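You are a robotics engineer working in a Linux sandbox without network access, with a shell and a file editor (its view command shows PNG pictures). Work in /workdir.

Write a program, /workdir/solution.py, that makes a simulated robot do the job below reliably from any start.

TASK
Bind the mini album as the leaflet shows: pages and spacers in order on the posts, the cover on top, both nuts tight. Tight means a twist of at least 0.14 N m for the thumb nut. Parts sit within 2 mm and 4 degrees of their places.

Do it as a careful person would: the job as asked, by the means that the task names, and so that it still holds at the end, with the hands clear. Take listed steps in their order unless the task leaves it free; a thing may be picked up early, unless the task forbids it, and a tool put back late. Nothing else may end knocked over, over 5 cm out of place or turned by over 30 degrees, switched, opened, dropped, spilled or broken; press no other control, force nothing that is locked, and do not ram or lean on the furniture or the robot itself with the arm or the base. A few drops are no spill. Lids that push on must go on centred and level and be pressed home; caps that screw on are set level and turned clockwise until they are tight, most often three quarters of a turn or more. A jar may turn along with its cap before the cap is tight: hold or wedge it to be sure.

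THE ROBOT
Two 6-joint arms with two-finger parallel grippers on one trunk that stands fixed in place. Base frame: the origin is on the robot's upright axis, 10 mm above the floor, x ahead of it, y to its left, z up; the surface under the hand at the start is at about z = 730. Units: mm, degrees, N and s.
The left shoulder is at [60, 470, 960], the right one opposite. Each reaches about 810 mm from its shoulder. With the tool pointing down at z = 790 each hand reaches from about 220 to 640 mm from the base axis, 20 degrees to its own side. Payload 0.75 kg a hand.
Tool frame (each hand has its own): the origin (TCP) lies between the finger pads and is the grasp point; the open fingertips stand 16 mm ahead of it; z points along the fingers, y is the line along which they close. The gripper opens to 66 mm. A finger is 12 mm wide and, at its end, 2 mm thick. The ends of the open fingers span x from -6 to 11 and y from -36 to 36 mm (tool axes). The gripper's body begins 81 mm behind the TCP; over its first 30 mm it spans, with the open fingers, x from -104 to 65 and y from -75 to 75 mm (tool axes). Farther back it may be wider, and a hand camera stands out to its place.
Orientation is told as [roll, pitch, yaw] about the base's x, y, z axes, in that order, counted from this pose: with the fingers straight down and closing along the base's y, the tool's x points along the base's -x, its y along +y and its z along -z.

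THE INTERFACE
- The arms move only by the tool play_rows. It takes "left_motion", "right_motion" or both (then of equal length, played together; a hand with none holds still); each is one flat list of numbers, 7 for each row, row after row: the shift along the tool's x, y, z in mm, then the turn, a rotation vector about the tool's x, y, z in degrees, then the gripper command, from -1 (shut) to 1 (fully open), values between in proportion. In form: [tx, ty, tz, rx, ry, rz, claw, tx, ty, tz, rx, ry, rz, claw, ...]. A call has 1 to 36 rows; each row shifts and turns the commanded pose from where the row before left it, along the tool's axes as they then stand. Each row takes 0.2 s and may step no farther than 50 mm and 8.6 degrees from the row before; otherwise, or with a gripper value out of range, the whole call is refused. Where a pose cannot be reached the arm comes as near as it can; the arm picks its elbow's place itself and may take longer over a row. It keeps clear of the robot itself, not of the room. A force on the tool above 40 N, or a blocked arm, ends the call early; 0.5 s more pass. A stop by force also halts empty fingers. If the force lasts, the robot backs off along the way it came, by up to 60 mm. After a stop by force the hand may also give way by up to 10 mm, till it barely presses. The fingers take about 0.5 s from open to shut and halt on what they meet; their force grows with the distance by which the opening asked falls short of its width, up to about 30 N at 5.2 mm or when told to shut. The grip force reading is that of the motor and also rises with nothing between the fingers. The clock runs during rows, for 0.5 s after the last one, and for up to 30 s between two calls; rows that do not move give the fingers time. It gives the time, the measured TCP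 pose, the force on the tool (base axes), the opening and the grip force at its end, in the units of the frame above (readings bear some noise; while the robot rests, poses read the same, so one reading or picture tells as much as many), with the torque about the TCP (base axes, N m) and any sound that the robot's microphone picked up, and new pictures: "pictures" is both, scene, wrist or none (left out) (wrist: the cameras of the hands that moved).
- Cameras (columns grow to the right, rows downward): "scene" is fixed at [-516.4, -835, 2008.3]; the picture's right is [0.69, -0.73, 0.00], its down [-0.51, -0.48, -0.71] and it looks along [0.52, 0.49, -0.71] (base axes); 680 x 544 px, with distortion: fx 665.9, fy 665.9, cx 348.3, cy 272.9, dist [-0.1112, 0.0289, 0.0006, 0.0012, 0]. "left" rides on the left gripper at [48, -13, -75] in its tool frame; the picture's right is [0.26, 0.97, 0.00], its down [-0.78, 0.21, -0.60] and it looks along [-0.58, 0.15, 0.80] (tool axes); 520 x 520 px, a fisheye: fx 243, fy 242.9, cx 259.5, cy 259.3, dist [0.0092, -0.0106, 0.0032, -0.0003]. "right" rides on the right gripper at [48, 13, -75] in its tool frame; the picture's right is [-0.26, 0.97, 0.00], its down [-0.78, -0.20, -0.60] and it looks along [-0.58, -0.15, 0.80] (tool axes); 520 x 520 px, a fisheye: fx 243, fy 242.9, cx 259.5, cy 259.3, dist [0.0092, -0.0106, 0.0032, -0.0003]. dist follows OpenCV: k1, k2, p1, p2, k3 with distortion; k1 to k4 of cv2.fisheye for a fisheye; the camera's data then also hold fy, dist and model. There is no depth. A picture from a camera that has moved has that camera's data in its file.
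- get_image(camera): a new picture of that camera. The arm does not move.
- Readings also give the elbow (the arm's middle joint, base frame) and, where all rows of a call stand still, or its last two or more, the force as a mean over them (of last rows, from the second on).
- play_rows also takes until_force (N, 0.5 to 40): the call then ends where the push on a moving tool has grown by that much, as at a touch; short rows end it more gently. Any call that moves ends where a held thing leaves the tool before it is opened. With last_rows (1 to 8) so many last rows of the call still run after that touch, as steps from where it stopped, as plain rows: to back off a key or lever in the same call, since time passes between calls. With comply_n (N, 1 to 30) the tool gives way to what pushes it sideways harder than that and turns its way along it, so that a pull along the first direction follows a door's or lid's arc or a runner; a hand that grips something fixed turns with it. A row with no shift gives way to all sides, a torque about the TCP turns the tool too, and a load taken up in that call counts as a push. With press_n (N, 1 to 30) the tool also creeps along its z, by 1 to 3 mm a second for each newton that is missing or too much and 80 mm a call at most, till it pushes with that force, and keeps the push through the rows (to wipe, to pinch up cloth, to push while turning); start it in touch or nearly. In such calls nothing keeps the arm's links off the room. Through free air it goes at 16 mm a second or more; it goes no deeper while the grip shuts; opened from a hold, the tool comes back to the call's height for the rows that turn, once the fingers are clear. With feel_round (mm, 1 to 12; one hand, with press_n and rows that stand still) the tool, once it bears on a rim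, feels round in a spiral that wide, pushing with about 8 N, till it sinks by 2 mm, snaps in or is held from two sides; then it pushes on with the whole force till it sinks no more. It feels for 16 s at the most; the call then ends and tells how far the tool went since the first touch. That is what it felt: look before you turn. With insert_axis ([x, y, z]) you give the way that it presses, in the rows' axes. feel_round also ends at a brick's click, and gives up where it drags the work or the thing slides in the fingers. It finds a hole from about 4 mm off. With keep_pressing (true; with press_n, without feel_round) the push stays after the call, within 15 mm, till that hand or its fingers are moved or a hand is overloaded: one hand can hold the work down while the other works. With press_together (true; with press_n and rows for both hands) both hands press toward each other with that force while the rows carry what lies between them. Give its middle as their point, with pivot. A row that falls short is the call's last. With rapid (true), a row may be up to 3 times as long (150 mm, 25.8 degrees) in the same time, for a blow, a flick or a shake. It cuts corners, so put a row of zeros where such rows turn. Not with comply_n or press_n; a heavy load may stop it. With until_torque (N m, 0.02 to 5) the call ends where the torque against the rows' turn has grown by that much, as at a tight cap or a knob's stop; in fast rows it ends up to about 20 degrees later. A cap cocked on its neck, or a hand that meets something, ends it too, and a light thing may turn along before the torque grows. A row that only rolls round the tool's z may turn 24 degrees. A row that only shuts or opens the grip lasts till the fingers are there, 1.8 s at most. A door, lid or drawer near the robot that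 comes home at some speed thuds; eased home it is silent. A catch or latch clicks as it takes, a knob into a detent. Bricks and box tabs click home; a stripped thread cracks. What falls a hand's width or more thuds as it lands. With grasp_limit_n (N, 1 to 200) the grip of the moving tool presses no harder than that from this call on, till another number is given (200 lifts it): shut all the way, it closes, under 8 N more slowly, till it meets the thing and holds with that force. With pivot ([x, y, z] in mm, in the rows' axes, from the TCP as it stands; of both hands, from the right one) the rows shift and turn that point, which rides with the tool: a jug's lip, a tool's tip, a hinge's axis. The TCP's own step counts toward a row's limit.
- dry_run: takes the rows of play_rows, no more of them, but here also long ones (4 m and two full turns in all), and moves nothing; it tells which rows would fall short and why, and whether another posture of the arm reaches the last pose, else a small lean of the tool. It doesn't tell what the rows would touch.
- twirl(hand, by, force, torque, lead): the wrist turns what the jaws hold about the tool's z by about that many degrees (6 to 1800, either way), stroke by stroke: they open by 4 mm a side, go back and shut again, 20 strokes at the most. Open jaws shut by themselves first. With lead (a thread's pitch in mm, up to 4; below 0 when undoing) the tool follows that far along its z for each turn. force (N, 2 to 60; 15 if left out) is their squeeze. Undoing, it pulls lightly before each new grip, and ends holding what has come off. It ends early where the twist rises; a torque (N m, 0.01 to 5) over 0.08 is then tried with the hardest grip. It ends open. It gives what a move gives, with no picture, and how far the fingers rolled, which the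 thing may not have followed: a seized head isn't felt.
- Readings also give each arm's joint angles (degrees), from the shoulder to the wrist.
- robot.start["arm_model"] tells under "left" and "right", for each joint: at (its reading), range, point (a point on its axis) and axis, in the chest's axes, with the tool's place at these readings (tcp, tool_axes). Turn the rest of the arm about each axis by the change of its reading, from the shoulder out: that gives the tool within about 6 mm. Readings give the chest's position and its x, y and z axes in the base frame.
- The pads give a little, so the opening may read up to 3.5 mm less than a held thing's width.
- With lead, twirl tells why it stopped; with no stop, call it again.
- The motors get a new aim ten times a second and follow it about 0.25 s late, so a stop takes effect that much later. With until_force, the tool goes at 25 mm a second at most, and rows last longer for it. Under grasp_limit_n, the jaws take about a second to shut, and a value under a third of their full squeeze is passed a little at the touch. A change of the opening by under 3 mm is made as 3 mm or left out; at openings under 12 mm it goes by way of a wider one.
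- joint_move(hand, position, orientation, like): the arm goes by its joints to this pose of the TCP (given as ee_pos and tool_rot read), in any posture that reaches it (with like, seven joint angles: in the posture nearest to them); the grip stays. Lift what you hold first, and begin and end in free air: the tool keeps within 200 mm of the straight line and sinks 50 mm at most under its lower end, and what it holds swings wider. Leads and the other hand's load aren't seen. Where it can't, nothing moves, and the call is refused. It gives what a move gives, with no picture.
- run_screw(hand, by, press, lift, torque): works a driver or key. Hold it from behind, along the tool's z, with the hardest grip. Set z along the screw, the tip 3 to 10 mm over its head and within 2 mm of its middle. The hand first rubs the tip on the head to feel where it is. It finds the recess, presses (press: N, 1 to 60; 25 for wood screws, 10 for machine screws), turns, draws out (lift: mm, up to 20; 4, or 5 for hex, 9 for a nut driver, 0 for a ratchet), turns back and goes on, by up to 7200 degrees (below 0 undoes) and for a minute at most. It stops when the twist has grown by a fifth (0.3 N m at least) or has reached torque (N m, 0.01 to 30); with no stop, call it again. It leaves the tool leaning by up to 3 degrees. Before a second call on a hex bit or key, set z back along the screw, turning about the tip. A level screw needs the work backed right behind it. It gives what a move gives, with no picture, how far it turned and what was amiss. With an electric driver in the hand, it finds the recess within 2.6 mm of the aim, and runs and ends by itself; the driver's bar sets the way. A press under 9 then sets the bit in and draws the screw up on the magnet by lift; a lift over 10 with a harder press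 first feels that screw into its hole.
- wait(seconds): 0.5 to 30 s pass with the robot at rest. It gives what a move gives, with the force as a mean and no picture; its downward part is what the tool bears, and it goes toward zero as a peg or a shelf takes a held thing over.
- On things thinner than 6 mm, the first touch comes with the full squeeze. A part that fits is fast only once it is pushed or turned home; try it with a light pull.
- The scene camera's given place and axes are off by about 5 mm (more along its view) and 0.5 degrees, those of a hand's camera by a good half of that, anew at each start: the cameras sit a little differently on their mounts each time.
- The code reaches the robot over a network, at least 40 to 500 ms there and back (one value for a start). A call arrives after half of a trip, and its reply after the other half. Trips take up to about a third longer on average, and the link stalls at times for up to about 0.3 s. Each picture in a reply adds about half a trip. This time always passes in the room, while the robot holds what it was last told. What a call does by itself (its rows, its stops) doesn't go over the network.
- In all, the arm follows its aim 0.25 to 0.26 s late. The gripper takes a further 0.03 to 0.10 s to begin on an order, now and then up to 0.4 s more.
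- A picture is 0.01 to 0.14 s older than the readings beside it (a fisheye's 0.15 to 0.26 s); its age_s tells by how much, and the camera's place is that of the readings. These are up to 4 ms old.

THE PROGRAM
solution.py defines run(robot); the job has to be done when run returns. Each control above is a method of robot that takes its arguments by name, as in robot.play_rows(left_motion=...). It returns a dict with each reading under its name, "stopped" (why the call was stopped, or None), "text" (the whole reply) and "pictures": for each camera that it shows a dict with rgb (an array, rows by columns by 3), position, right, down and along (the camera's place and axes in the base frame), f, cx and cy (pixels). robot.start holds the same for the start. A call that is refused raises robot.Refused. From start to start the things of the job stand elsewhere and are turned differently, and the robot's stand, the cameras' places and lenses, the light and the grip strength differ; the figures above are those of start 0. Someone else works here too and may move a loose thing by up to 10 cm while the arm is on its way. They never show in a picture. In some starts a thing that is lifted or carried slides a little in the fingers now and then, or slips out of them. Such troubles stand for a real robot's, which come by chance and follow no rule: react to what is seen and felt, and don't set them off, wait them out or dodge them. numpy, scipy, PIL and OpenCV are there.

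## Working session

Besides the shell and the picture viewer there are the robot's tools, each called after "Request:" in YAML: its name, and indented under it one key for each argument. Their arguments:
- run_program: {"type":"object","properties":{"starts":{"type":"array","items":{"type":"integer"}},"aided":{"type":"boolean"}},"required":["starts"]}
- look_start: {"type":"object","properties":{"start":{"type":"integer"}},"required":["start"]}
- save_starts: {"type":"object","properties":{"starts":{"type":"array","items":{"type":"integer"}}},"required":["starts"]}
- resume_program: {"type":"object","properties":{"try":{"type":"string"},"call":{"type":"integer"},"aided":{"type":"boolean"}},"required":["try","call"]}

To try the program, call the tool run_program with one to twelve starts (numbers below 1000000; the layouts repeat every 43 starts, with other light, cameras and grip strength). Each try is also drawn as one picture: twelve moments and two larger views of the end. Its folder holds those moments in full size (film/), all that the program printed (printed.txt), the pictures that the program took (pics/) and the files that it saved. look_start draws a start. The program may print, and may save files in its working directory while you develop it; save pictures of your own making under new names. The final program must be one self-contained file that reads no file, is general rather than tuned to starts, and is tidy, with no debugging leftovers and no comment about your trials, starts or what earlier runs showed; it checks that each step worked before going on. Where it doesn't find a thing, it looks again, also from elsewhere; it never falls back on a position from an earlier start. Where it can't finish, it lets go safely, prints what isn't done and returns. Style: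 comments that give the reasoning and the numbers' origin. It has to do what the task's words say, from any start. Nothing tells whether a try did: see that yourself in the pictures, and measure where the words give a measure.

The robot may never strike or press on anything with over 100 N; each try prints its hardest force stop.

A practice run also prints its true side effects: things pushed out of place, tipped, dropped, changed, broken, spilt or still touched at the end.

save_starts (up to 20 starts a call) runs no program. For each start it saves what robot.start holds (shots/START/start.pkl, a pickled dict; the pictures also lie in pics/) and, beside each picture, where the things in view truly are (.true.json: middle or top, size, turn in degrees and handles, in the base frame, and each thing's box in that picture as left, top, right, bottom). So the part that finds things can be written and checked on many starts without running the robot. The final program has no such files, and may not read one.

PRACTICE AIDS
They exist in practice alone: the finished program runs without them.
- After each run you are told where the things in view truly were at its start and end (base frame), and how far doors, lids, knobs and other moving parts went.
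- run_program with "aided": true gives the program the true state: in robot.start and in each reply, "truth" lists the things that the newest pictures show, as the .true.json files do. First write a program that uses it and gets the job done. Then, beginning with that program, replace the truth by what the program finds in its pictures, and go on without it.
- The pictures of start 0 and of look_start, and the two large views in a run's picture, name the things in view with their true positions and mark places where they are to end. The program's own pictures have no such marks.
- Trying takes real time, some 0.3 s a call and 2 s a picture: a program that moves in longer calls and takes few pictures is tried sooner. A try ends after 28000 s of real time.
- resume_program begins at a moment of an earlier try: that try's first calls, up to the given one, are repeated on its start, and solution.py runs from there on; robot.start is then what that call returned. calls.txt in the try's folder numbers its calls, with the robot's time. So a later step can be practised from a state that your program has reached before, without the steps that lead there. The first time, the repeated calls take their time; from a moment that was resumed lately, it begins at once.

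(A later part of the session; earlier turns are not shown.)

```bash
cd /workdir && ls && ls src dev runs && cat mk.sh n.sh && wc -l src/* dev/*.py
```

```text
__pycache__
dev
mk.sh
n.sh
pics
runs
shots
solution.py
src
start0
dev:
a.png
b.png
base0.py
col.pkl
lib.py
m0.png
m1.png
mont.py
o0.png
o20.png
o22.png
o5.png
o6.png
poses1.pkl
poses2.pkl
show.py
t10.py
t11.py
t12.py
t13.py
t14.py
t15.py
t16.py
t17.py
t18.py
t3.py
t4.py
t5.py
t6.py
t7.py
t8.py
t9.py
tab.py
tab2.py
tab3.py
tex.pkl
u1.py
u2.py
u3.py
u4.py
u5.py
v0.py
v1.py
x1.py
x2.py
x_base.py

runs:
002_start1
004_start19
005_start2
006_start2
006_start3
007_start0
007_start20
007_start22
007_start5
007_start6
008_start2
008_start3
009_start2
010_start2
011_start2
012_start2
013_start2
013_start3
014_start14
014_start2

src:
a_geom.py
b_kit.py
c_vision.py
d_arm.py
z_dev.py
#!/bin/bash
# usage: mk.sh [extra files]  -> dev build ; mk.sh final
cd /workdir
if [ "$1" = final ]; then cat src/[a-y]_*.py | grep -v '^ *note(' > solution.py; else cat src/[a-y]_*.py "$@" src/z_dev.py > solution.py; fi
python -m py_compile solution.py
#!/bin/bash
cd /workdir; n=$(ls runs | tail -1 | cut -d_ -f1); for d in runs/${1:-${n}_*}; do echo "== $d"; cat $d/notes.txt; done
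   57 src/a_geom.py
  104 src/b_kit.py
  272 src/c_vision.py
  244 src/d_arm.py
   45 src/z_dev.py
   51 dev/base0.py
   25 dev/lib.py
   13 dev/mont.py
   14 dev/show.py
   39 dev/t10.py
   20 dev/t11.py
   35 dev/t12.py
   13 dev/t13.py
    9 dev/t14.py
   17 dev/t15.py
   55 dev/t16.py
   17 dev/t17.py
   33 dev/t18.py
   15 dev/t3.py
   29 dev/t4.py
   20 dev/t5.py
   24 dev/t6.py
   10 dev/t7.py
   28 dev/t8.py
   15 dev/t9.py
   14 dev/tab.py
   16 dev/tab2.py
   14 dev/tab3.py
   12 dev/u1.py
   22 dev/u2.py
    6 dev/u3.py
   16 dev/u4.py
   18 dev/u5.py
   22 dev/v0.py
   93 dev/v1.py
   25 dev/x1.py
    9 dev/x2.py
   49 dev/x_base.py
 1520 total
```

```bash
cd /workdir && cat src/a_geom.py src/b_kit.py src/c_vision.py
```

```text
import cv2
import numpy as np
from scipy.ndimage import gaussian_filter1d, maximum_filter1d
from scipy.optimize import least_squares
from scipy.spatial.transform import Rotation

inv, norm = np.linalg.inv, np.linalg.norm
UP = np.array([0.0, 0.0, 1.0])


# ---------------------------------------------------------------- poses (4 x 4; mm, degrees)

def pose(x=0.0, y=0.0, z=0.0, turn=(0.0, 0.0, 0.0)):
    m = np.eye(4)
    m[:3, :3] = cv2.Rodrigues(np.radians(np.asarray(turn, float)))[0]
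    m[:3, 3] = x, y, z
    return m


def rot_x(a):
    return pose(turn=(a, 0, 0))


def rot_y(a):
    return pose(turn=(0, a, 0))


def rot_z(a):
    return pose(turn=(0, 0, a))


def from_six(v):
    return pose(*v[:3], turn=v[3:])


def to_six(m):
    return np.r_[m[:3, 3], Rotation.from_matrix(m[:3, :3]).as_rotvec(degrees=True)]


def apply(m, points):
    return np.asarray(points, float) @ m[:3, :3].T + m[:3, 3]


def yaw_of(m):
    return np.degrees(np.arctan2(m[1, 0], m[0, 0]))


def tilt_of(m):
    return np.degrees(np.arccos(np.clip(m[2, 2], -1, 1)))


def wrap(a):
    return (a + 180) % 360 - 180


def unit(v):
    return v / np.maximum(norm(v, axis=-1, keepdims=True), 1e-9)


# ---------------------------------------------------------------- the kit
# Sizes and colours are those of the kit's parts as measured in pictures of them.
# Mat frame: origin in the middle of the mat's top, x to the robot's right, y away from it.
# A part's frame: origin in the middle of its underside, x along it, y toward its holes.

COLOUR = dict(mat=(95, 129, 118), pad=(176, 192, 191), table=(222, 189, 149),
              blue=(120, 166, 210), yellow=(235, 201, 88), green=(135, 215, 132),
              brown=(167, 130, 86), cream=(228, 214, 188), red=(215, 84, 110),
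              white=(235, 232, 215))
MAT_HALF, MAT_THICK, GRID_STEP = np.array([300.0, 165.0]), 9.0, 25.4
PAD_MIDDLE, PAD_HALF, PAD_TOP = np.array([0.0, 60.0]), np.array([100.0, 55.0]), 8.0
LENGTH, THICK = 160.0, 3.0
HOLE_X, HOLE_Y, HOLE_R = 55.0, 18.0, 3.0
POST_R, POST_TOP = 2.5, 31.0
PHOTO_X = (-50.67, 0.0, 50.67)

# A shape is an array of edge points.  Its columns: place, direction (the named colour lies to the
# left of it), that colour, the height of the wall under the edge, and the kind of edge.
XYZ, ALONG, RGB, WALL, KIND = slice(0, 3), slice(3, 6), slice(6, 9), 9, 10
VIVID, PALE, LINE = 0, 1, 2


def edge(a, b, z, colour, wall=0.0, step=4.0, kind=None):
    a, b = np.array(a, float), np.array(b, float)
    n = max(2, int(norm(b - a) / step) + 1)
    if kind is None:
        kind = PALE if colour in ("cream", "white") else VIVID
    rest = [z, *unit(b - a), 0, *COLOUR[colour], wall, kind]
    return np.c_[np.linspace(a, b, n), np.tile(rest, (n, 1))]


def outline(middle, half, z, colour, wall=0.0, corner=4.0, step=4.0):
    """The four sides of a rectangle, without its corners."""
    (x0, y0), (x1, y1), c = np.subtract(middle, half), np.add(middle, half), corner
    sides = (((x0 + c, y0), (x1 - c, y0)), ((x1, y0 + c), (x1, y1 - c)),
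             ((x1 - c, y1), (x0 + c, y1)), ((x0, y1 - c), (x0, y0 + c)))
    return np.vstack([edge(a, b, z, colour, wall, step) for a, b in sides])


def hole_rims(y, colour):
    a = np.radians(np.arange(0, 360, 22.5))
    rest = np.tile([0, *COLOUR[colour], THICK, VIVID], (len(a), 1))
    return np.vstack([np.c_[x + HOLE_R * np.cos(a), y + HOLE_R * np.sin(a), 0 * a + THICK,
                            np.sin(a), -np.cos(a), rest] for x in (-HOLE_X, HOLE_X)])


def moved(m, shape):
    shape = shape.copy()
    shape[:, XYZ], shape[:, ALONG] = apply(m, shape[:, XYZ]), shape[:, ALONG] @ m[:3, :3].T
    return shape


class Part:
    """A cover, page or spacer: how it looks, where the kit keeps it, and where it was last seen."""

    def __init__(self, name, colour, slot, width=50.0, tab=None, photo=0.0):
        self.name, self.colour, self.width, self.tab = name, colour, width, tab
        self.half = np.array([LENGTH, width]) / 2
        self.hole_y = HOLE_Y if width > 20 else 0.0
        self.slot = self.pose = pose(*slot, PAD_TOP)
        rim = outline((0, 0), self.half, THICK, colour, THICK, 3.0)
        if name == "back cover":
            pieces = [rim]
        elif name == "front cover":                     # its spine band begins at y = 11
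            rim[rim[:, 1] > 11, RGB], rim[rim[:, 1] > 11, KIND] = COLOUR["red"], VIVID
            pieces = [rim, edge((-78, 11), (78, 11), THICK, "red"), hole_rims(HOLE_Y, "red")]
        elif tab is None:
            pieces = [rim, hole_rims(0.0, colour)]
        else:                                           # a 40 x 7 tab and three 40 x 27 photos
            pieces = [rim[(rim[:, 1] > -24.9) | (abs(rim[:, 0] - tab) > 22)],
                      edge((tab - 16, -32), (tab + 16, -32), THICK, colour, THICK),
                      hole_rims(HOLE_Y, colour)]
            pieces += [outline((x, -7.5), (20, 13.5), THICK + photo, "white", photo, 2.0)
                       for x in PHOTO_X]
        self.shape = np.vstack(pieces)


def kit_parts():
    """The back cover, then the layers in the order that the leaflet shows."""
    return [Part("back cover", "cream", (0, 60)),
            Part("blue page", "blue", (205, 110), tab=PHOTO_X[2], photo=3.0),
            Part("first spacer", "brown", (205, -60), width=14.0),
            Part("yellow page", "yellow", (-205, 20), tab=PHOTO_X[1], photo=3.0),
            Part("second spacer", "brown", (-205, -60), width=14.0),
            Part("green page", "green", (-205, 110), tab=PHOTO_X[0]),
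            Part("front cover", "cream", (205, 20))]


def grid_lines():
    """The mat's printed grid, at three points for each square, none of them at a crossing."""
    third = GRID_STEP / 3
    x, y = 33.5 * third, 18.5 * third
    ends = [((GRID_STEP * i, -y), (GRID_STEP * i, y)) for i in range(-11, 12)]
    ends += [((-x, GRID_STEP * i), (x, GRID_STEP * i)) for i in range(-6, 7)]
    lines = np.vstack([edge(a, b, 0, "mat", 0, third - 1e-6, LINE) for a, b in ends])
    return lines[(abs(lines[:, :2] - PAD_MIDDLE) > PAD_HALF + 6).any(1)]


MAT_RIMS = np.vstack([outline((0, 0), MAT_HALF, 0, "mat", MAT_THICK, 12, 8),
                      outline(PAD_MIDDLE, PAD_HALF, PAD_TOP, "pad", PAD_TOP, 7, 6)])
MAT_SHAPE = np.vstack([MAT_RIMS, grid_lines()])
KIT_SHAPE = np.vstack([MAT_RIMS] + [moved(p.slot, p.shape) for p in kit_parts()])


# ---------------------------------------------------------------- pictures and edge fitting

# One finger's outline as the hand camera sees it, in the tip frame (see Arm) with its pad at y = 0,
# and two boxes' worth of points that cover the finger and its knuckle.
FINGER_OUTLINE = np.array([[-16.3, 20.8, 42.7], [-7.8, 0.5, -1.3], [1.8, 0, 0.2], [23.3, 5.8, 59.7]])
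FINGER_BODY = (np.vstack([FINGER_OUTLINE, [[-16.3, 2, 42.7], [23.3, 45, 59.7]]]),
               np.array([[x, y, z] for x, z in ((-20, 42), (-29, 45), (-33, 60), (-25, 85), (30, 62))
                         for y in (4, 28)]))


class View:
    """A hand camera's picture.  `hand` and `mat` take the tip and mat frames to the camera's."""

    def __init__(self, picture, gap, hand):
        self.lens = picture
        self.rgb = picture["rgb"].astype(np.float32)
        self.soft = cv2.GaussianBlur(self.rgb, (0, 0), 0.7)
        self.gap, self.hand, self.mat = gap, hand, None
        self.clear = np.zeros(self.rgb.shape[:2], np.uint8)       # where the room can be seen
        cv2.circle(self.clear, (int(picture["cx"]), int(picture["cy"])), 256, 1, -1)
        self.clear[430:] = 0
        for sign in (1, -1):
            for body in FINGER_BODY:
                self.hide(apply(hand, (body + [0, gap / 2, 0]) * [1, sign, 1]))

    def hide(self, corners):
        """Mark what lies behind a convex body (corners in the camera's frame) as not in view."""
        share = np.linspace(0, 1, 7)[:, None, None, None]
        points = self.project(corners[:, None] * share + corners[None] * (1 - share))
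        cv2.fillConvexPoly(self.clear, cv2.convexHull(points.reshape(-1, 2).astype(np.int32)), 0)

    def project(self, points):
        lens, k = self.lens, self.lens["dist"]
        r = np.hypot(points[..., 0], points[..., 1]) + 1e-9
        t = np.arctan2(r, points[..., 2])
        t2 = np.minimum(t * t, 2.5)
        d = t * (1 + t2 * (k[0] + t2 * (k[1] + t2 * (k[2] + t2 * k[3])))) / r
        return np.stack([lens["cx"] + lens["f"] * d * points[..., 0],
                         lens["cy"] + lens["fy"] * d * points[..., 1]], -1)

    def shows(self, pixels):
        ij = np.clip(np.rint(pixels).astype(int), 0, len(self.clear) - 1)
        return self.clear[ij[..., 1], ij[..., 0]] > 0


def sample(image, pixels, mode=cv2.INTER_LINEAR):
    return cv2.remap(image, pixels.astype(np.float32), None, mode, borderMode=cv2.BORDER_REPLICATE)


def log_colour(rgb):
    """Logarithms of a colour with some grey mixed in, which calms its darkest channel."""
    rgb = np.asarray(rgb, np.float32)
    return np.log(rgb + rgb @ np.full((3, 1), 0.1, np.float32) + 4)


def likeness(rgb, colour):
    """0..1: how well pixels match a colour.

    Shade and exposure scale a colour, gloss makes it paler, and the cameras' casts are about 0.05
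    in these units.  A channel at the top of its range may truly be higher.
    """
    own, third = log_colour(colour), np.full((3, 1), 1 / 3, np.float32)
    d, full = log_colour(rgb) - own, rgb > 243
    d = np.where(full, np.maximum(d, np.where(full, d.max(-1)[..., None], d).min(-1)[..., None]), d)
    light, hue = d @ third, own - own @ third
    more = np.clip(((d * hue) @ third) / ((hue * hue) @ third), -0.3, 0.7)
    miss = (np.square(d - light - more * hue) @ third) * 3
    return (np.exp(-miss / 0.12 ** 2) * np.clip(np.minimum(light + 1.8, 2.4 - 3 * light) / 0.5, 0, 1))[..., 0]


class Trace:
    """A shape's visible points in a view, and how each moves across its edge with the pose."""

    def __init__(self, view, seen, shape, pivot, masked=True):
        points = apply(seen, shape[:, XYZ])
        pixels = view.project(points)
        keep = view.shows(pixels) if masked else np.ones(len(shape), bool)
        points, self.pixels, self.shape, self.view = points[keep], pixels[keep], shape[keep], view
        along = view.project(points + 0.1 * self.shape[:, ALONG] @ seen[:3, :3].T) - self.pixels
        self.weight = np.minimum(norm(along, axis=1) * 10, 1)     # far points crowd together
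        self.along = unit(along)
        self.normal = np.c_[-self.along[:, 1], self.along[:, 0]]
        shift = np.stack([((view.project(points + 0.1 * seen[:3, k]) - self.pixels)
                           * self.normal).sum(1) * 10 for k in range(3)], 1)
        self.slope = np.c_[shift, np.radians(np.cross(self.shape[:, XYZ] - pivot, shift))]
        self.wall = np.maximum(-shift[:, 2] * self.shape[:, WALL], 0)      # its height in pixels

    def across(self, steps):
        return self.pixels[:, None] + self.normal[:, None] * steps[None, :, None]

    def profiles(self, reach):
        """Colours across each edge in quarter pixels, from reach + 2 inside to as far outside."""
        steps = np.arange(-reach - 2, reach + 2.01, 0.25)
        rows = [sample(self.view.rgb, self.across(steps) + self.along[:, None] * k, cv2.INTER_CUBIC)
                for k in (-1.5, 0, 1.5)]
        return steps[8:-8], np.maximum(np.mean(rows, 0), 0)


def nudged(seen, step, pivot):
    return seen @ pose(*pivot) @ from_six(step) @ pose(*-pivot)


def peaks(strength, steps, k=None):
    """Each row's highest point: its index, its place between the samples, and its height."""
    k = strength.argmax(1) if k is None else k
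    inner = (k > 0) & (k < len(steps) - 1)
    k, i = np.clip(k, 1, len(steps) - 2), np.arange(len(k))
    a, b, c = strength[i, k - 1], strength[i, k], strength[i, k + 1]
    between = np.clip(0.125 * (a - c) / np.minimum(a - 2 * b + c, -1e-6), -0.2, 0.2)
    return k, steps[k] + between, b * inner


def best_shift(score, slope, spread):
    """The pose change that puts most points on high scores (a cross-entropy search)."""
    random, reach = np.random.default_rng(0), score.shape[1] // 2
    mean, cov, rows = np.zeros(6), np.diag(np.square(spread) + 1e-9), np.arange(len(score))
    for turn in range(9):
        tries = random.multivariate_normal(mean, cov, 1200 if turn < 2 else 300)
        offsets = tries @ slope.T
        blurred = gaussian_filter1d(score, max(0.7, np.median(offsets.std(0)) / 4), 1, mode="constant")
        blurred[:, [0, -1]] = 0
        total = blurred[rows, np.clip(np.rint(offsets).astype(int) + reach, 0, 2 * reach)].sum(1)
        best = tries[np.argsort(-total)[:35]]
        mean, cov = best.mean(0), np.cov(best.T) * 1.3
    return mean


def rough_fit(view, seen, shape, spread, pivot=np.zeros(3), reach=40):
    """Bring a shape to within a pixel or two from as far off as `reach` pixels."""
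    trace = Trace(view, seen, shape, pivot)
    if len(trace.pixels) < 12:
        return seen
    rgb = sample(view.soft, trace.across(np.arange(-reach - 2, reach + 3)))
    like, log = likeness(rgb, trace.shape[:, None, RGB]), log_colour(rgb)
    contrast = np.tanh(norm(log[:, 3:-1] - log[:, 1:-3], axis=-1) / 0.3) ** 2
    score = like[:, :-4] * (1 - 0.7 * like[:, 4:] * (trace.shape[:, [KIND]] == VIVID)) * contrast
    grey, line = log.mean(-1), trace.shape[:, KIND] == LINE
    ridge = np.clip((grey[:, 2:-2] - np.maximum(grey[:, :-4], grey[:, 4:])) / 0.04, 0, 1)
    score[line] = (ridge * like[:, :-4] * like[:, 4:])[line]
    return nudged(seen, best_shift(score * trace.weight[:, None], trace.slope, spread), pivot)


def find_edges(trace, reach):
    """How many pixels outside its expected place each edge point lies, and whether it is there."""
    steps, rgb = trace.profiles(reach)
    grey, line, i = rgb.mean(-1), trace.shape[:, KIND] == LINE, np.arange(len(rgb))
    strength = norm(rgb[:, 11:-5] - rgb[:, 5:-11], axis=-1)
    strength[line] = (grey[:, 8:-8] - (grey[:, 2:-14] + grey[:, 14:-2]) / 2)[line]
    k, offset, height = peaks(gaussian_filter1d(strength, 1, axis=1, mode="nearest"), steps)
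    inside, outside = (likeness(rgb[i, j], trace.shape[:, RGB]) > 0.15 for j in (k, k + 16))
    ridge = outside & (height > 1.5) & (abs(grey[i, k] - grey[i, k + 16]) < 2 * height + 2)
    return offset, inside & np.where(line, ridge, height > 10)


class Fit:
    """A shape's pose in a view to a fraction of a pixel, from a guess that is a few pixels off.

    seen: the pose; share: how much of what should be in view was found; cov: the pose's
    covariance (mm and degrees, about the pivot).  `spread` is how far the guess is trusted.
    """

    def __init__(self, view, seen, shape, spread, pivot=np.zeros(3), reaches=(4, 2.5, 2)):
        self.seen, self.share, self.count = seen, 0.0, 0.0
        self.cov = np.diag(np.square(spread) + 1e-9)
        trust, total = np.diag(1 / (np.r_[spread, 0.3] ** 2 + 1e-9)), np.zeros(7)
        for reach in reaches:
            trace = Trace(view, self.seen, shape, pivot)
            if len(trace.pixels) < 12:
                return
            offset, there = find_edges(trace, reach)
            # The seventh unknown: bright things look a little larger than they are.
            slope = np.c_[trace.slope, trace.shape[:, KIND] != LINE]
            sure = there * trace.weight * np.where(trace.wall > 0.3, 0.25, 1) / 0.4 ** 2
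            step = np.zeros(7)
            for leeway in reach / np.array([2, 3, 4, 4]):
                miss = offset - slope @ step
                foot = np.where(miss > trace.wall / 2, trace.wall, 0)   # a wall's top or its foot
                foot = np.where(trace.wall < 1.5, trace.wall / 3, foot)
                weight = sure / (1 + ((miss - foot) / leeway) ** 2) ** 2
                normal = slope.T @ (slope * weight[:, None]) + trust
                step = np.linalg.solve(normal, slope.T @ (weight * (offset - foot)) - trust @ total)
            total[:6] += step[:6]
            self.seen = nudged(self.seen, step[:6], pivot)
        self.trace, self.miss = trace, offset - slope @ step
        self.found = there & (self.miss > -0.7) & (self.miss < 0.7 + trace.wall)
        self.count = trace.weight @ self.found
        self.share, self.cov = self.count / trace.weight.sum(), inv(normal)[:6, :6]


def fit_fingers(view, hand):
    """Where the camera sits on the hand, from the black fingers' outline; None if that is unclear."""
    shape = []
    for sign in (1, -1):
        corners = (FINGER_OUTLINE + [0, view.gap / 2, 0]) * [1, sign, 1]
        for a, b, span in zip(corners, corners[1:], ((0.25, 0.93, 16), (0.3, 0.75, 5), (0.08, 0.7, 16))):
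            shape += [np.r_[a + s * (b - a), sign * unit(b - a), np.zeros(5)] for s in np.linspace(*span)]
    shape, spread = np.array(shape), np.array([3, 3, 3.5, 0.25, 0.25, 0.25, 0.2])
    total = np.zeros(7)
    for reach in (24, 4, 2, 2):
        trace = Trace(view, hand @ from_six(total[:6]), shape, np.zeros(3), masked=False)
        steps, rgb = trace.profiles(reach)
        grey = rgb.mean(-1)
        rise = gaussian_filter1d(grey[:, 11:-5] - grey[:, 5:-11], 1, axis=1)
        if reach > 4:
            score = np.clip(rise / 20, 0, 1) * np.clip((75 - grey[:, :-16]) / 30, 0, 1)
            total[:6] = best_shift(score[:, ::4], trace.slope, spread[:6] * [1, 1, 1, 0, 0, 0])
            continue
        k, offset, height = peaks(rise, steps)
        there = (height > 8) & (grey[np.arange(len(k)), k] < 75)
        slope, step = np.c_[trace.slope, np.ones(len(k))], np.zeros(7)
        offset = offset - total[6]
        for leeway in reach / np.array([2, 3, 5, 5]):
            weight = there / (1 + ((offset - slope @ step) / leeway) ** 2) ** 2 / 0.3 ** 2
            step = np.linalg.solve(slope.T @ (slope * weight[:, None]) + np.diag(spread ** -2),
                                   slope.T @ (weight * offset) - total / spread ** 2)
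        total += step
    clear = np.mean(there & (abs(offset - slope @ step) < 0.5)) > 0.7
    return total[:6] if clear else None


def flat_view(view, seen, xs, ys, z):
    """The view laid flat onto a level plane: its colours, and where they are in view."""
    x, y = np.meshgrid(xs, ys)
    pixels = view.project(apply(seen, np.stack([x, y, 0 * x + z], -1)))
    return sample(view.soft, pixels), view.shows(pixels)


def turned(image, angle):
    middle = (np.array(image.shape[1::-1]) - 1) / 2
    return cv2.warpAffine(image, cv2.getRotationMatrix2D(tuple(middle), -angle, 1), image.shape[1::-1])


def best_places(maps, layouts, yaws, count, apart):
    """Where turned layouts match their maps best: (score, column, row, yaw), `apart` cells apart."""
    scores = np.array([sum(cv2.filter2D(image.astype(np.float32), -1, turned(layout.astype(np.float32), yaw),
                                        borderType=cv2.BORDER_CONSTANT)
                           for image, layout in zip(maps, layouts)) for yaw in yaws])
    top, places = scores.max(0), []
    for _ in range(count):
        _, score, _, (i, j) = cv2.minMaxLoc(top)
        places.append((score, i, j, yaws[scores[:, j, i].argmax()]))
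        cv2.circle(top, (i, j), apart, -1e9, -1)
    return places


def find_mat(view, base):
    """The mat's fit in a view, with no guess but the table's height (base: base frame to camera)."""
    cell, height = 8.0, 748.0
    xs, ys = np.arange(-100, 1000, cell), np.arange(-700, 700, cell)
    rgb, shown = flat_view(view, base, xs, ys, height)
    place = np.stack(np.meshgrid(*[np.arange(-47, 48) * cell] * 2), -1)

    def patch(middle, half, margin):
        out = (abs(place - middle) - half).max(-1)
        return (out < 0) * 1.5 - (out < margin) * 0.5

    layout = {"mat": 0.15 * patch((0, 0), MAT_HALF, 40)}
    for part in kit_parts():
        mark = patch(part.slot[:2, 3], part.half, 25)
        layout["mat"][mark > 0] = -0.15
        if part.tab is not None:
            layout[part.colour] = mark
    maps = [likeness(rgb, COLOUR[colour]) * shown for colour in layout]
    fits = []
    for _, i, j, yaw in best_places(maps, list(layout.values()), range(-150, -29, 6), 3, 5):
        seen = base @ pose(xs[i], ys[j], height) @ rot_z(yaw)
        for spread, reach in (((12, 12, 20, 4, 4, 4), 45), ((6, 6, 8, 1.5, 1.5, 1.5), 20)):
            seen = rough_fit(view, seen, KIT_SHAPE[::2], spread, reach=reach)
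        fits.append(Fit(view, seen, KIT_SHAPE, (20, 20, 20, 5, 5, 5)))
    return max(fits, key=lambda fit: fit.share * fit.count)
```

```bash
cd /workdir && cat src/d_arm.py src/z_dev.py
```

```text
# ---------------------------------------------------------------- the arms

class Trouble(Exception):
    """A step did not work."""


# The tip frame lies between the fingertips, 16 mm ahead of the TCP.  Its z runs back up the
# fingers, the fingers close along its y, and the camera is on its -x side.
TIP = pose(0, 0, 16) @ rot_y(180)
MOUNT = {"left": from_six([48, -13, -75, -31.09, -23.88, 72.46]),
         "right": from_six([48, 13, -75, -25.82, -33.42, 100.78])}
# Links, from the arm model and the readings: shoulder to elbow, elbow to wrist, wrist to TCP.
UPPER_ARM, FOREARM, HAND = (59.55, 0.0, 300.0), 300.0, 199.75
LOWEST = np.array([-170, -100, 14, -170, 12, -168.0])      # joint ranges less a margin, and short of
HIGHEST = np.array([170, 66.5, 165, 170, 122, 168.0])      # a straight elbow or wrist
BACKLASH = 0.07                                            # degrees either way, motor to link
PARKED = {"left": (330, 370, 990, -45), "right": (330, -370, 990, 45)}     # x, y, z, yaw (base frame)


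class Arm:
    """One arm, steered in the mat frame.

    The readings come from the motors and are some degrees off, so every picture in which the mat
    is found refines a model of these errors (a Kalman filter); what the model leaves unexplained
    in the newest picture is kept as `anchor` for the moves that follow it.
    """

    def __init__(self, robot, hand):
        self.robot, self.hand, self.side = robot, hand, 1 if hand == "left" else -1
        self.shoulder = np.array([60.0, 470.0 * self.side, 960.0])
        self.camera = inv(MOUNT[hand]) @ TIP
        self.mat, self.anchor = np.eye(4), np.eye(4)
        # Errors: the mat's pose (6), joint zeros (6), sag (3), backlash (1), camera mount (6).
        self.errors = np.zeros(22)
        self.doubt = np.diag(np.square([40, 40, 25, 0.05, 0.05, 6, 1, 0.6, 1, 2.5, 2, 3,
                                        0.3, 0.8, 0.3, 0.5, 0.5, 0.5, 0.5, 0.2, 0.2, 0.2]))
        self.claw, self.q, self.slack = 1.0, None, np.zeros(6)
        self.read(robot.start)
        self.asked = self.q.copy()                          # the joint angles that the motors aim for

    # ---- kinematics

    def links(self, q):
        """Base-frame poses of the six joints (each turning about its own axis) and of the tip."""
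        s, m, out = -self.side, pose(*self.shoulder), []
        for step in (rot_z(s * q[0]), rot_y(q[1]), pose(*UPPER_ARM, turn=(0, q[2], 0)),
                     pose(0, 0, FOREARM, (0, 0, s * q[3])), rot_y(q[4]), rot_z(s * q[5]),
                     pose(0, 0, HAND) @ TIP):
            m = m @ step
            out.append(m)
        return out

    def chain(self, q):
        return self.links(q)[-1]

    def jacobian(self, q):
        """The tip's shift (mm) and turn (degrees) in its own axes for a degree of each joint."""
        *joints, tip = self.links(q)
        axes = np.array([m[:3, 1] if k in (1, 2, 4) else -self.side * m[:3, 2] for k, m in enumerate(joints)])
        levers = tip[:3, 3] - np.array([m[:3, 3] for m in joints])
        return np.vstack([(np.radians(np.cross(axes, levers)) @ tip[:3, :3]).T, (axes @ tip[:3, :3]).T])

    def unchain(self, tip):
        """Joint angles for a base-frame pose of the tip, elbow up (straight where it's too far)."""
        tool, s, upper = tip @ inv(TIP), -self.side, norm(UPPER_ARM)
        w = tool[:3, 3] - HAND * tool[:3, 2] - self.shoulder
        bend = np.arccos(np.clip((w @ w - upper ** 2 - FOREARM ** 2) / (2 * upper * FOREARM), -1, 1))
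        lean = np.arctan2(norm(w[:2]), w[2]) - np.arctan2(FOREARM * np.sin(bend), upper + FOREARM * np.cos(bend))
        crank = np.arctan2(UPPER_ARM[0], UPPER_ARM[2])
        swing, lean, bend = np.degrees([np.arctan2(w[1], w[0]), lean - crank, bend + crank])
        r = rot_y(-lean - bend) @ rot_z(-swing) @ tool
        wrist = np.degrees([s * np.arctan2(r[1, 2], r[0, 2]), np.arccos(np.clip(r[2, 2], -1, 1)),
                            s * np.arctan2(r[2, 1], -r[2, 0])])
        return np.r_[s * swing, lean, bend, wrist]

    @staticmethod
    def loads(q):
        """Gravity's moments on shoulder, elbow and wrist, each about 1 with the arm stretched out."""
        a, b, c = np.sin(np.radians([q[1] + 11, q[1] + q[2], q[1] + q[2] + q[4]]))
        return a + 0.6 * b + 0.15 * c, b + 0.25 * c, c

    def bending(self, q, slack):
        """The matrix that takes errors[6:16] to the links' angles less the motors'."""
        return np.c_[np.eye(6), np.eye(6)[:, [1, 2, 4]] * self.loads(q), slack]

    def modelled(self, q, slack):
        true = q + slack + self.bending(q, slack) @ self.errors[6:16]
        return inv(self.mat @ from_six(self.errors[:6])) @ self.chain(true) @ from_six(self.errors[16:])

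    @property
    def tip(self):
        """Where the tip frame is now."""
        return self.modelled(self.q, self.slack) @ self.anchor

    def joints_for(self, tip):
        base = self.mat @ from_six(self.errors[:6]) @ tip @ inv(from_six(self.errors[16:]) @ self.anchor)
        true = self.unchain(base)
        return true - self.bending(true, np.zeros(6)) @ self.errors[6:16]

    def room(self, tip):
        """Degrees left to the nearest joint limit at a pose; below zero it is out of reach."""
        q = self.joints_for(tip)
        return min((q - LOWEST).min(), (HIGHEST - q).min())

    def from_base(self, m):
        return inv(self.mat @ from_six(self.errors[:6])) @ m

    def bearing(self, point):
        """The direction from the shoulder to a point."""
        x, y = point[:2] - self.from_base(pose(*self.shoulder))[:2, 3]
        return np.degrees(np.arctan2(y, x))

    # ---- readings and pictures

    def read(self, reply):
        """Take in a reply.  The joint angles come in steps of 0.1, so the TCP's pose refines them."""
        self.reply, h = reply, self.hand
        q = np.delete(np.array(reply[h + "_joint angles"], float), 2)
        roll, pitch, yaw = reply[h + "_tool_rot"]
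        tip = pose(*reply[h + "_ee_pos"]) @ rot_z(yaw) @ rot_y(pitch) @ rot_x(roll) @ pose(0, 0, -16)
        weight = 1 / np.repeat([0.15, 0.05], 3)
        rows = self.jacobian(q) * weight[:, None]
        q += np.linalg.solve(rows.T @ rows + np.eye(6) / 0.03 ** 2,
                             rows.T @ (to_six(inv(self.chain(q)) @ tip) * weight))
        if self.q is not None:
            turned_by = np.where(abs(q - self.q) > 0.05, q - self.q, 0)
            self.slack = np.clip(self.slack - turned_by, -BACKLASH, BACKLASH)
        self.q, self.gap = q, reply[h + "_finger_gap"]

    def picture(self):
        if self.hand not in self.reply["pictures"]:
            self.reply = dict(self.reply, pictures=self.robot.get_image(camera=self.hand)["pictures"])
        view = View(self.reply["pictures"][self.hand], self.gap, self.camera)
        self.reply = dict(self.reply, pictures={})
        return view

    def learn(self, tip):
        """Refine the model from a pose of the tip that a picture gave."""
        prior = self.errors.copy()
        for _ in range(3):
            guess = self.modelled(self.q, self.slack)
            r, p = guess[:3, :3], guess[:3, 3]
            by_mat = -np.block([[r.T, np.radians(r.T @ np.cross(np.eye(3), p).T)], [0 * r, r.T]])
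            slope = np.c_[by_mat, self.jacobian(self.q) @ self.bending(self.q, self.slack), np.eye(6)]
            noise = np.diag(np.repeat([0.5, 0.12], 3) ** 2)
            gain = self.doubt @ slope.T @ inv(slope @ self.doubt @ slope.T + noise)
            self.errors = prior + gain @ (to_six(inv(guess) @ tip) + slope @ (self.errors - prior))
        self.doubt -= gain @ slope @ self.doubt
        self.anchor = inv(self.modelled(self.q, self.slack)) @ tip

    def look(self, hidden=()):
        """A picture with the mat found in it.  `hidden`: corners of the things that cover the mat."""
        view = self.picture()
        guess, pivot = self.camera @ inv(self.tip), self.tip[:3, 3]
        whole = view.clear.copy()
        for corners in hidden:
            view.hide(apply(guess, corners))
        fit = Fit(view, guess, MAT_SHAPE, (2, 2, 2, 0.5, 0.5, 0.5), pivot)
        for spread in ((3, 3, 3, 1, 1, 1), (12, 12, 8, 3, 3, 3)):
            if fit.share < 0.75:
                seen = rough_fit(view, guess, MAT_SHAPE, spread, pivot, reach=4 * spread[0] + 4)
                fit = max(fit, Fit(view, seen, MAT_SHAPE, spread, pivot), key=lambda f: f.count)
        view.clear, view.fit = whole, fit
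        view.placed = fit.share > 0.5 and fit.count > 60
        if view.placed:
            self.learn(inv(fit.seen) @ self.camera)
        view.mat = self.camera @ inv(self.tip)
        return view

    # ---- moving

    def friction(self, q):
        """Per joint: how far it sags from its aim, and how far it trails it in either direction."""
        load = self.loads(q)[0]
        return (np.array([0, 0.95 * load - 0.55, 0, 0, 0, 0]),
                np.array([0.15, 0.55 + 0.47 * abs(load), 0.4, 0.2, 0.25, 0.15]))

    def send(self, aims, still=0, picture=False, **options):
        """Play rows that take the motors' aim through these joint angles, then `still` rows of rest."""
        rows, at = [], self.chain(self.asked) @ inv(TIP)
        for aim in aims:
            goal = self.chain(aim) @ inv(TIP)
            whole = to_six(inv(at) @ goal)
            parts = int(max(norm(whole[:3]) / 48, norm(whole[3:]) / 8.4)) + 1
            for left in range(parts, 0, -1):
                step = to_six(inv(at) @ goal) / left
                at = at @ from_six(step)
                rows.append([*step, self.claw])
            self.asked = np.array(aim)
        rows += [[0.0] * 6 + [self.claw]] * still
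        for k in range(0, len(rows), 36):
            if picture and k + 36 >= len(rows):
                options["pictures"] = "wrist"
            options[self.hand + "_motion"] = np.ravel(rows[k:k + 36]).tolist()
            self.read(self.robot.play_rows(**options))
            if self.reply["stopped"] or any("out of reach" in key for key in self.reply):
                self.asked = self.q - self.friction(self.q)[0]
                return False
        return True

    def follow(self, path, least=0.03, **options):
        """Move the joints along a path, each aimed ahead by as much as its friction holds it back."""
        aims, aim, last = [], self.asked.copy(), self.q.copy()
        for q in path:
            sag, band = self.friction(q)
            go = abs(q - last) > least
            aim[go] = (q - sag + band * np.sign(q - last))[go]
            last[go] = q[go]
            aims.append(aim.copy())
        driven = last != self.q
        done = self.send(aims, **options)
        if done:                       # what is left over shows how the aim truly stands
            self.asked += 0.5 * (self.q - last) * driven
        return done

    def move(self, *tips, step=35.0, **options):
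        """Go through these poses of the tip on straight lines, `step` mm in each row at the most."""
        path, q, at = [], self.q, self.tip
        for tip in tips:
            if self.room(tip) < -3:
                raise Trouble("a pose is out of reach")
            goal = self.joints_for(tip)
            goal += BACKLASH * np.sign(goal - q - self.slack)
            a, b = self.chain(q), self.chain(goal)
            rows = int(max(norm(tip[:3, 3] - at[:3, 3]) / step, abs(goal - q).max() / 9,
                           norm(to_six(inv(a) @ b)[3:]) / 7.5)) + 1
            for share in np.arange(1, rows) / rows:
                between = self.chain(q + share * (goal - q))
                between[:3, 3] = a[:3, 3] + share * (b[:3, 3] - a[:3, 3])
                path.append(np.clip(self.unchain(between), LOWEST - 2, HIGHEST + 3))
            path.append(goal)
            q, at = goal, tip
        return self.follow(path, **options)

    def grip(self, gap, still=3, **options):
        """Open or shut the fingers to a gap in mm."""
        self.claw = float(np.clip(gap / 33 - 1, -1, 1))
        return self.send([], still, **options)

    def park(self):
        x, y, z, yaw = PARKED[self.hand]
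        self.move(self.from_base(pose(x, y, z) @ rot_z(yaw)))


# ======== DEV OVERLAY
import pickle, sys, time, traceback
np.set_printoptions(suppress=True, precision=2, linewidth=220)
VIEWS, CALLS, NOTES = [], [], []
def note(*a):
    NOTES.append(f"[c{len(CALLS)} v{len(VIEWS)-1}] " + " ".join(f"{x:.2f}" if isinstance(x, (float, np.floating)) else str(x) for x in a))
class Spy:
    def __init__(s, r): s._r = r; s.start = r.start; s.Refused = r.Refused; s.last = r.start
    def __getattr__(s, n):
        f = getattr(s._r, n)
        def g(**k):
            r = f(**k); s.last = r
            CALLS.append((n, k, {a: b for a, b in r.items() if a != 'pictures'}))
            odd = [x for x in r if not x.startswith(('left_', 'right_', 'chest', 'left joints', 'right joints')) and x not in ('time', 'stopped', 'text', 'pictures', 'truth', 'taken')]
            if r.get('stopped') or odd: note('   !!', n, r.get('stopped'), {x: r[x] for x in odd})
            return r
        return g
_picture = Arm.picture
def picture(self):
    v = _picture(self); f = sys._getframe(1); st = []
    while f and f.f_code.co_name != 'run': st.append(f.f_code.co_name); f = f.f_back
    v.info = dict(hand=self.hand, call=len(CALLS), stack=st[::-1], q=self.q.copy(), guess=self.tip, truth=getattr(self.robot, 'last', {}).get('truth'))
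    v.fits = []
    if len(VIEWS) > 12: VIEWS[-12] = slim(VIEWS[-12])
    VIEWS.append(v); return v
Arm.picture = picture
_fit = Fit.__init__
def fit_init(self, view, seen, shape, *a, **k):
    _fit(self, view, seen, shape, *a, **k)
    if hasattr(view, 'fits') and hasattr(self, 'trace'): view.fits.append(dict(px=self.trace.pixels.astype(np.float32), found=self.found, share=self.share, seen=self.seen, mat=shape is MAT_SHAPE))
Fit.__init__ = fit_init
def slim(v):
    if isinstance(v, dict): return v
    return dict(v.info, lens=v.lens, gap=v.gap, cam=v.hand, mat=v.mat, fits=v.fits, placed=getattr(v, 'placed', None))
_run = run
def run(robot):
    t = time.process_time()
    try: _run(Spy(robot))
    except BaseException: note(traceback.format_exc()); print(traceback.format_exc()[-600:])
    finally:
        note('cpu', time.process_time() - t)
        open('notes.txt', 'w').write('\n'.join(NOTES) + '\n')
        pickle.dump(dict(views=[slim(v) for v in VIEWS], calls=CALLS), open('log.pkl', 'wb'))
```

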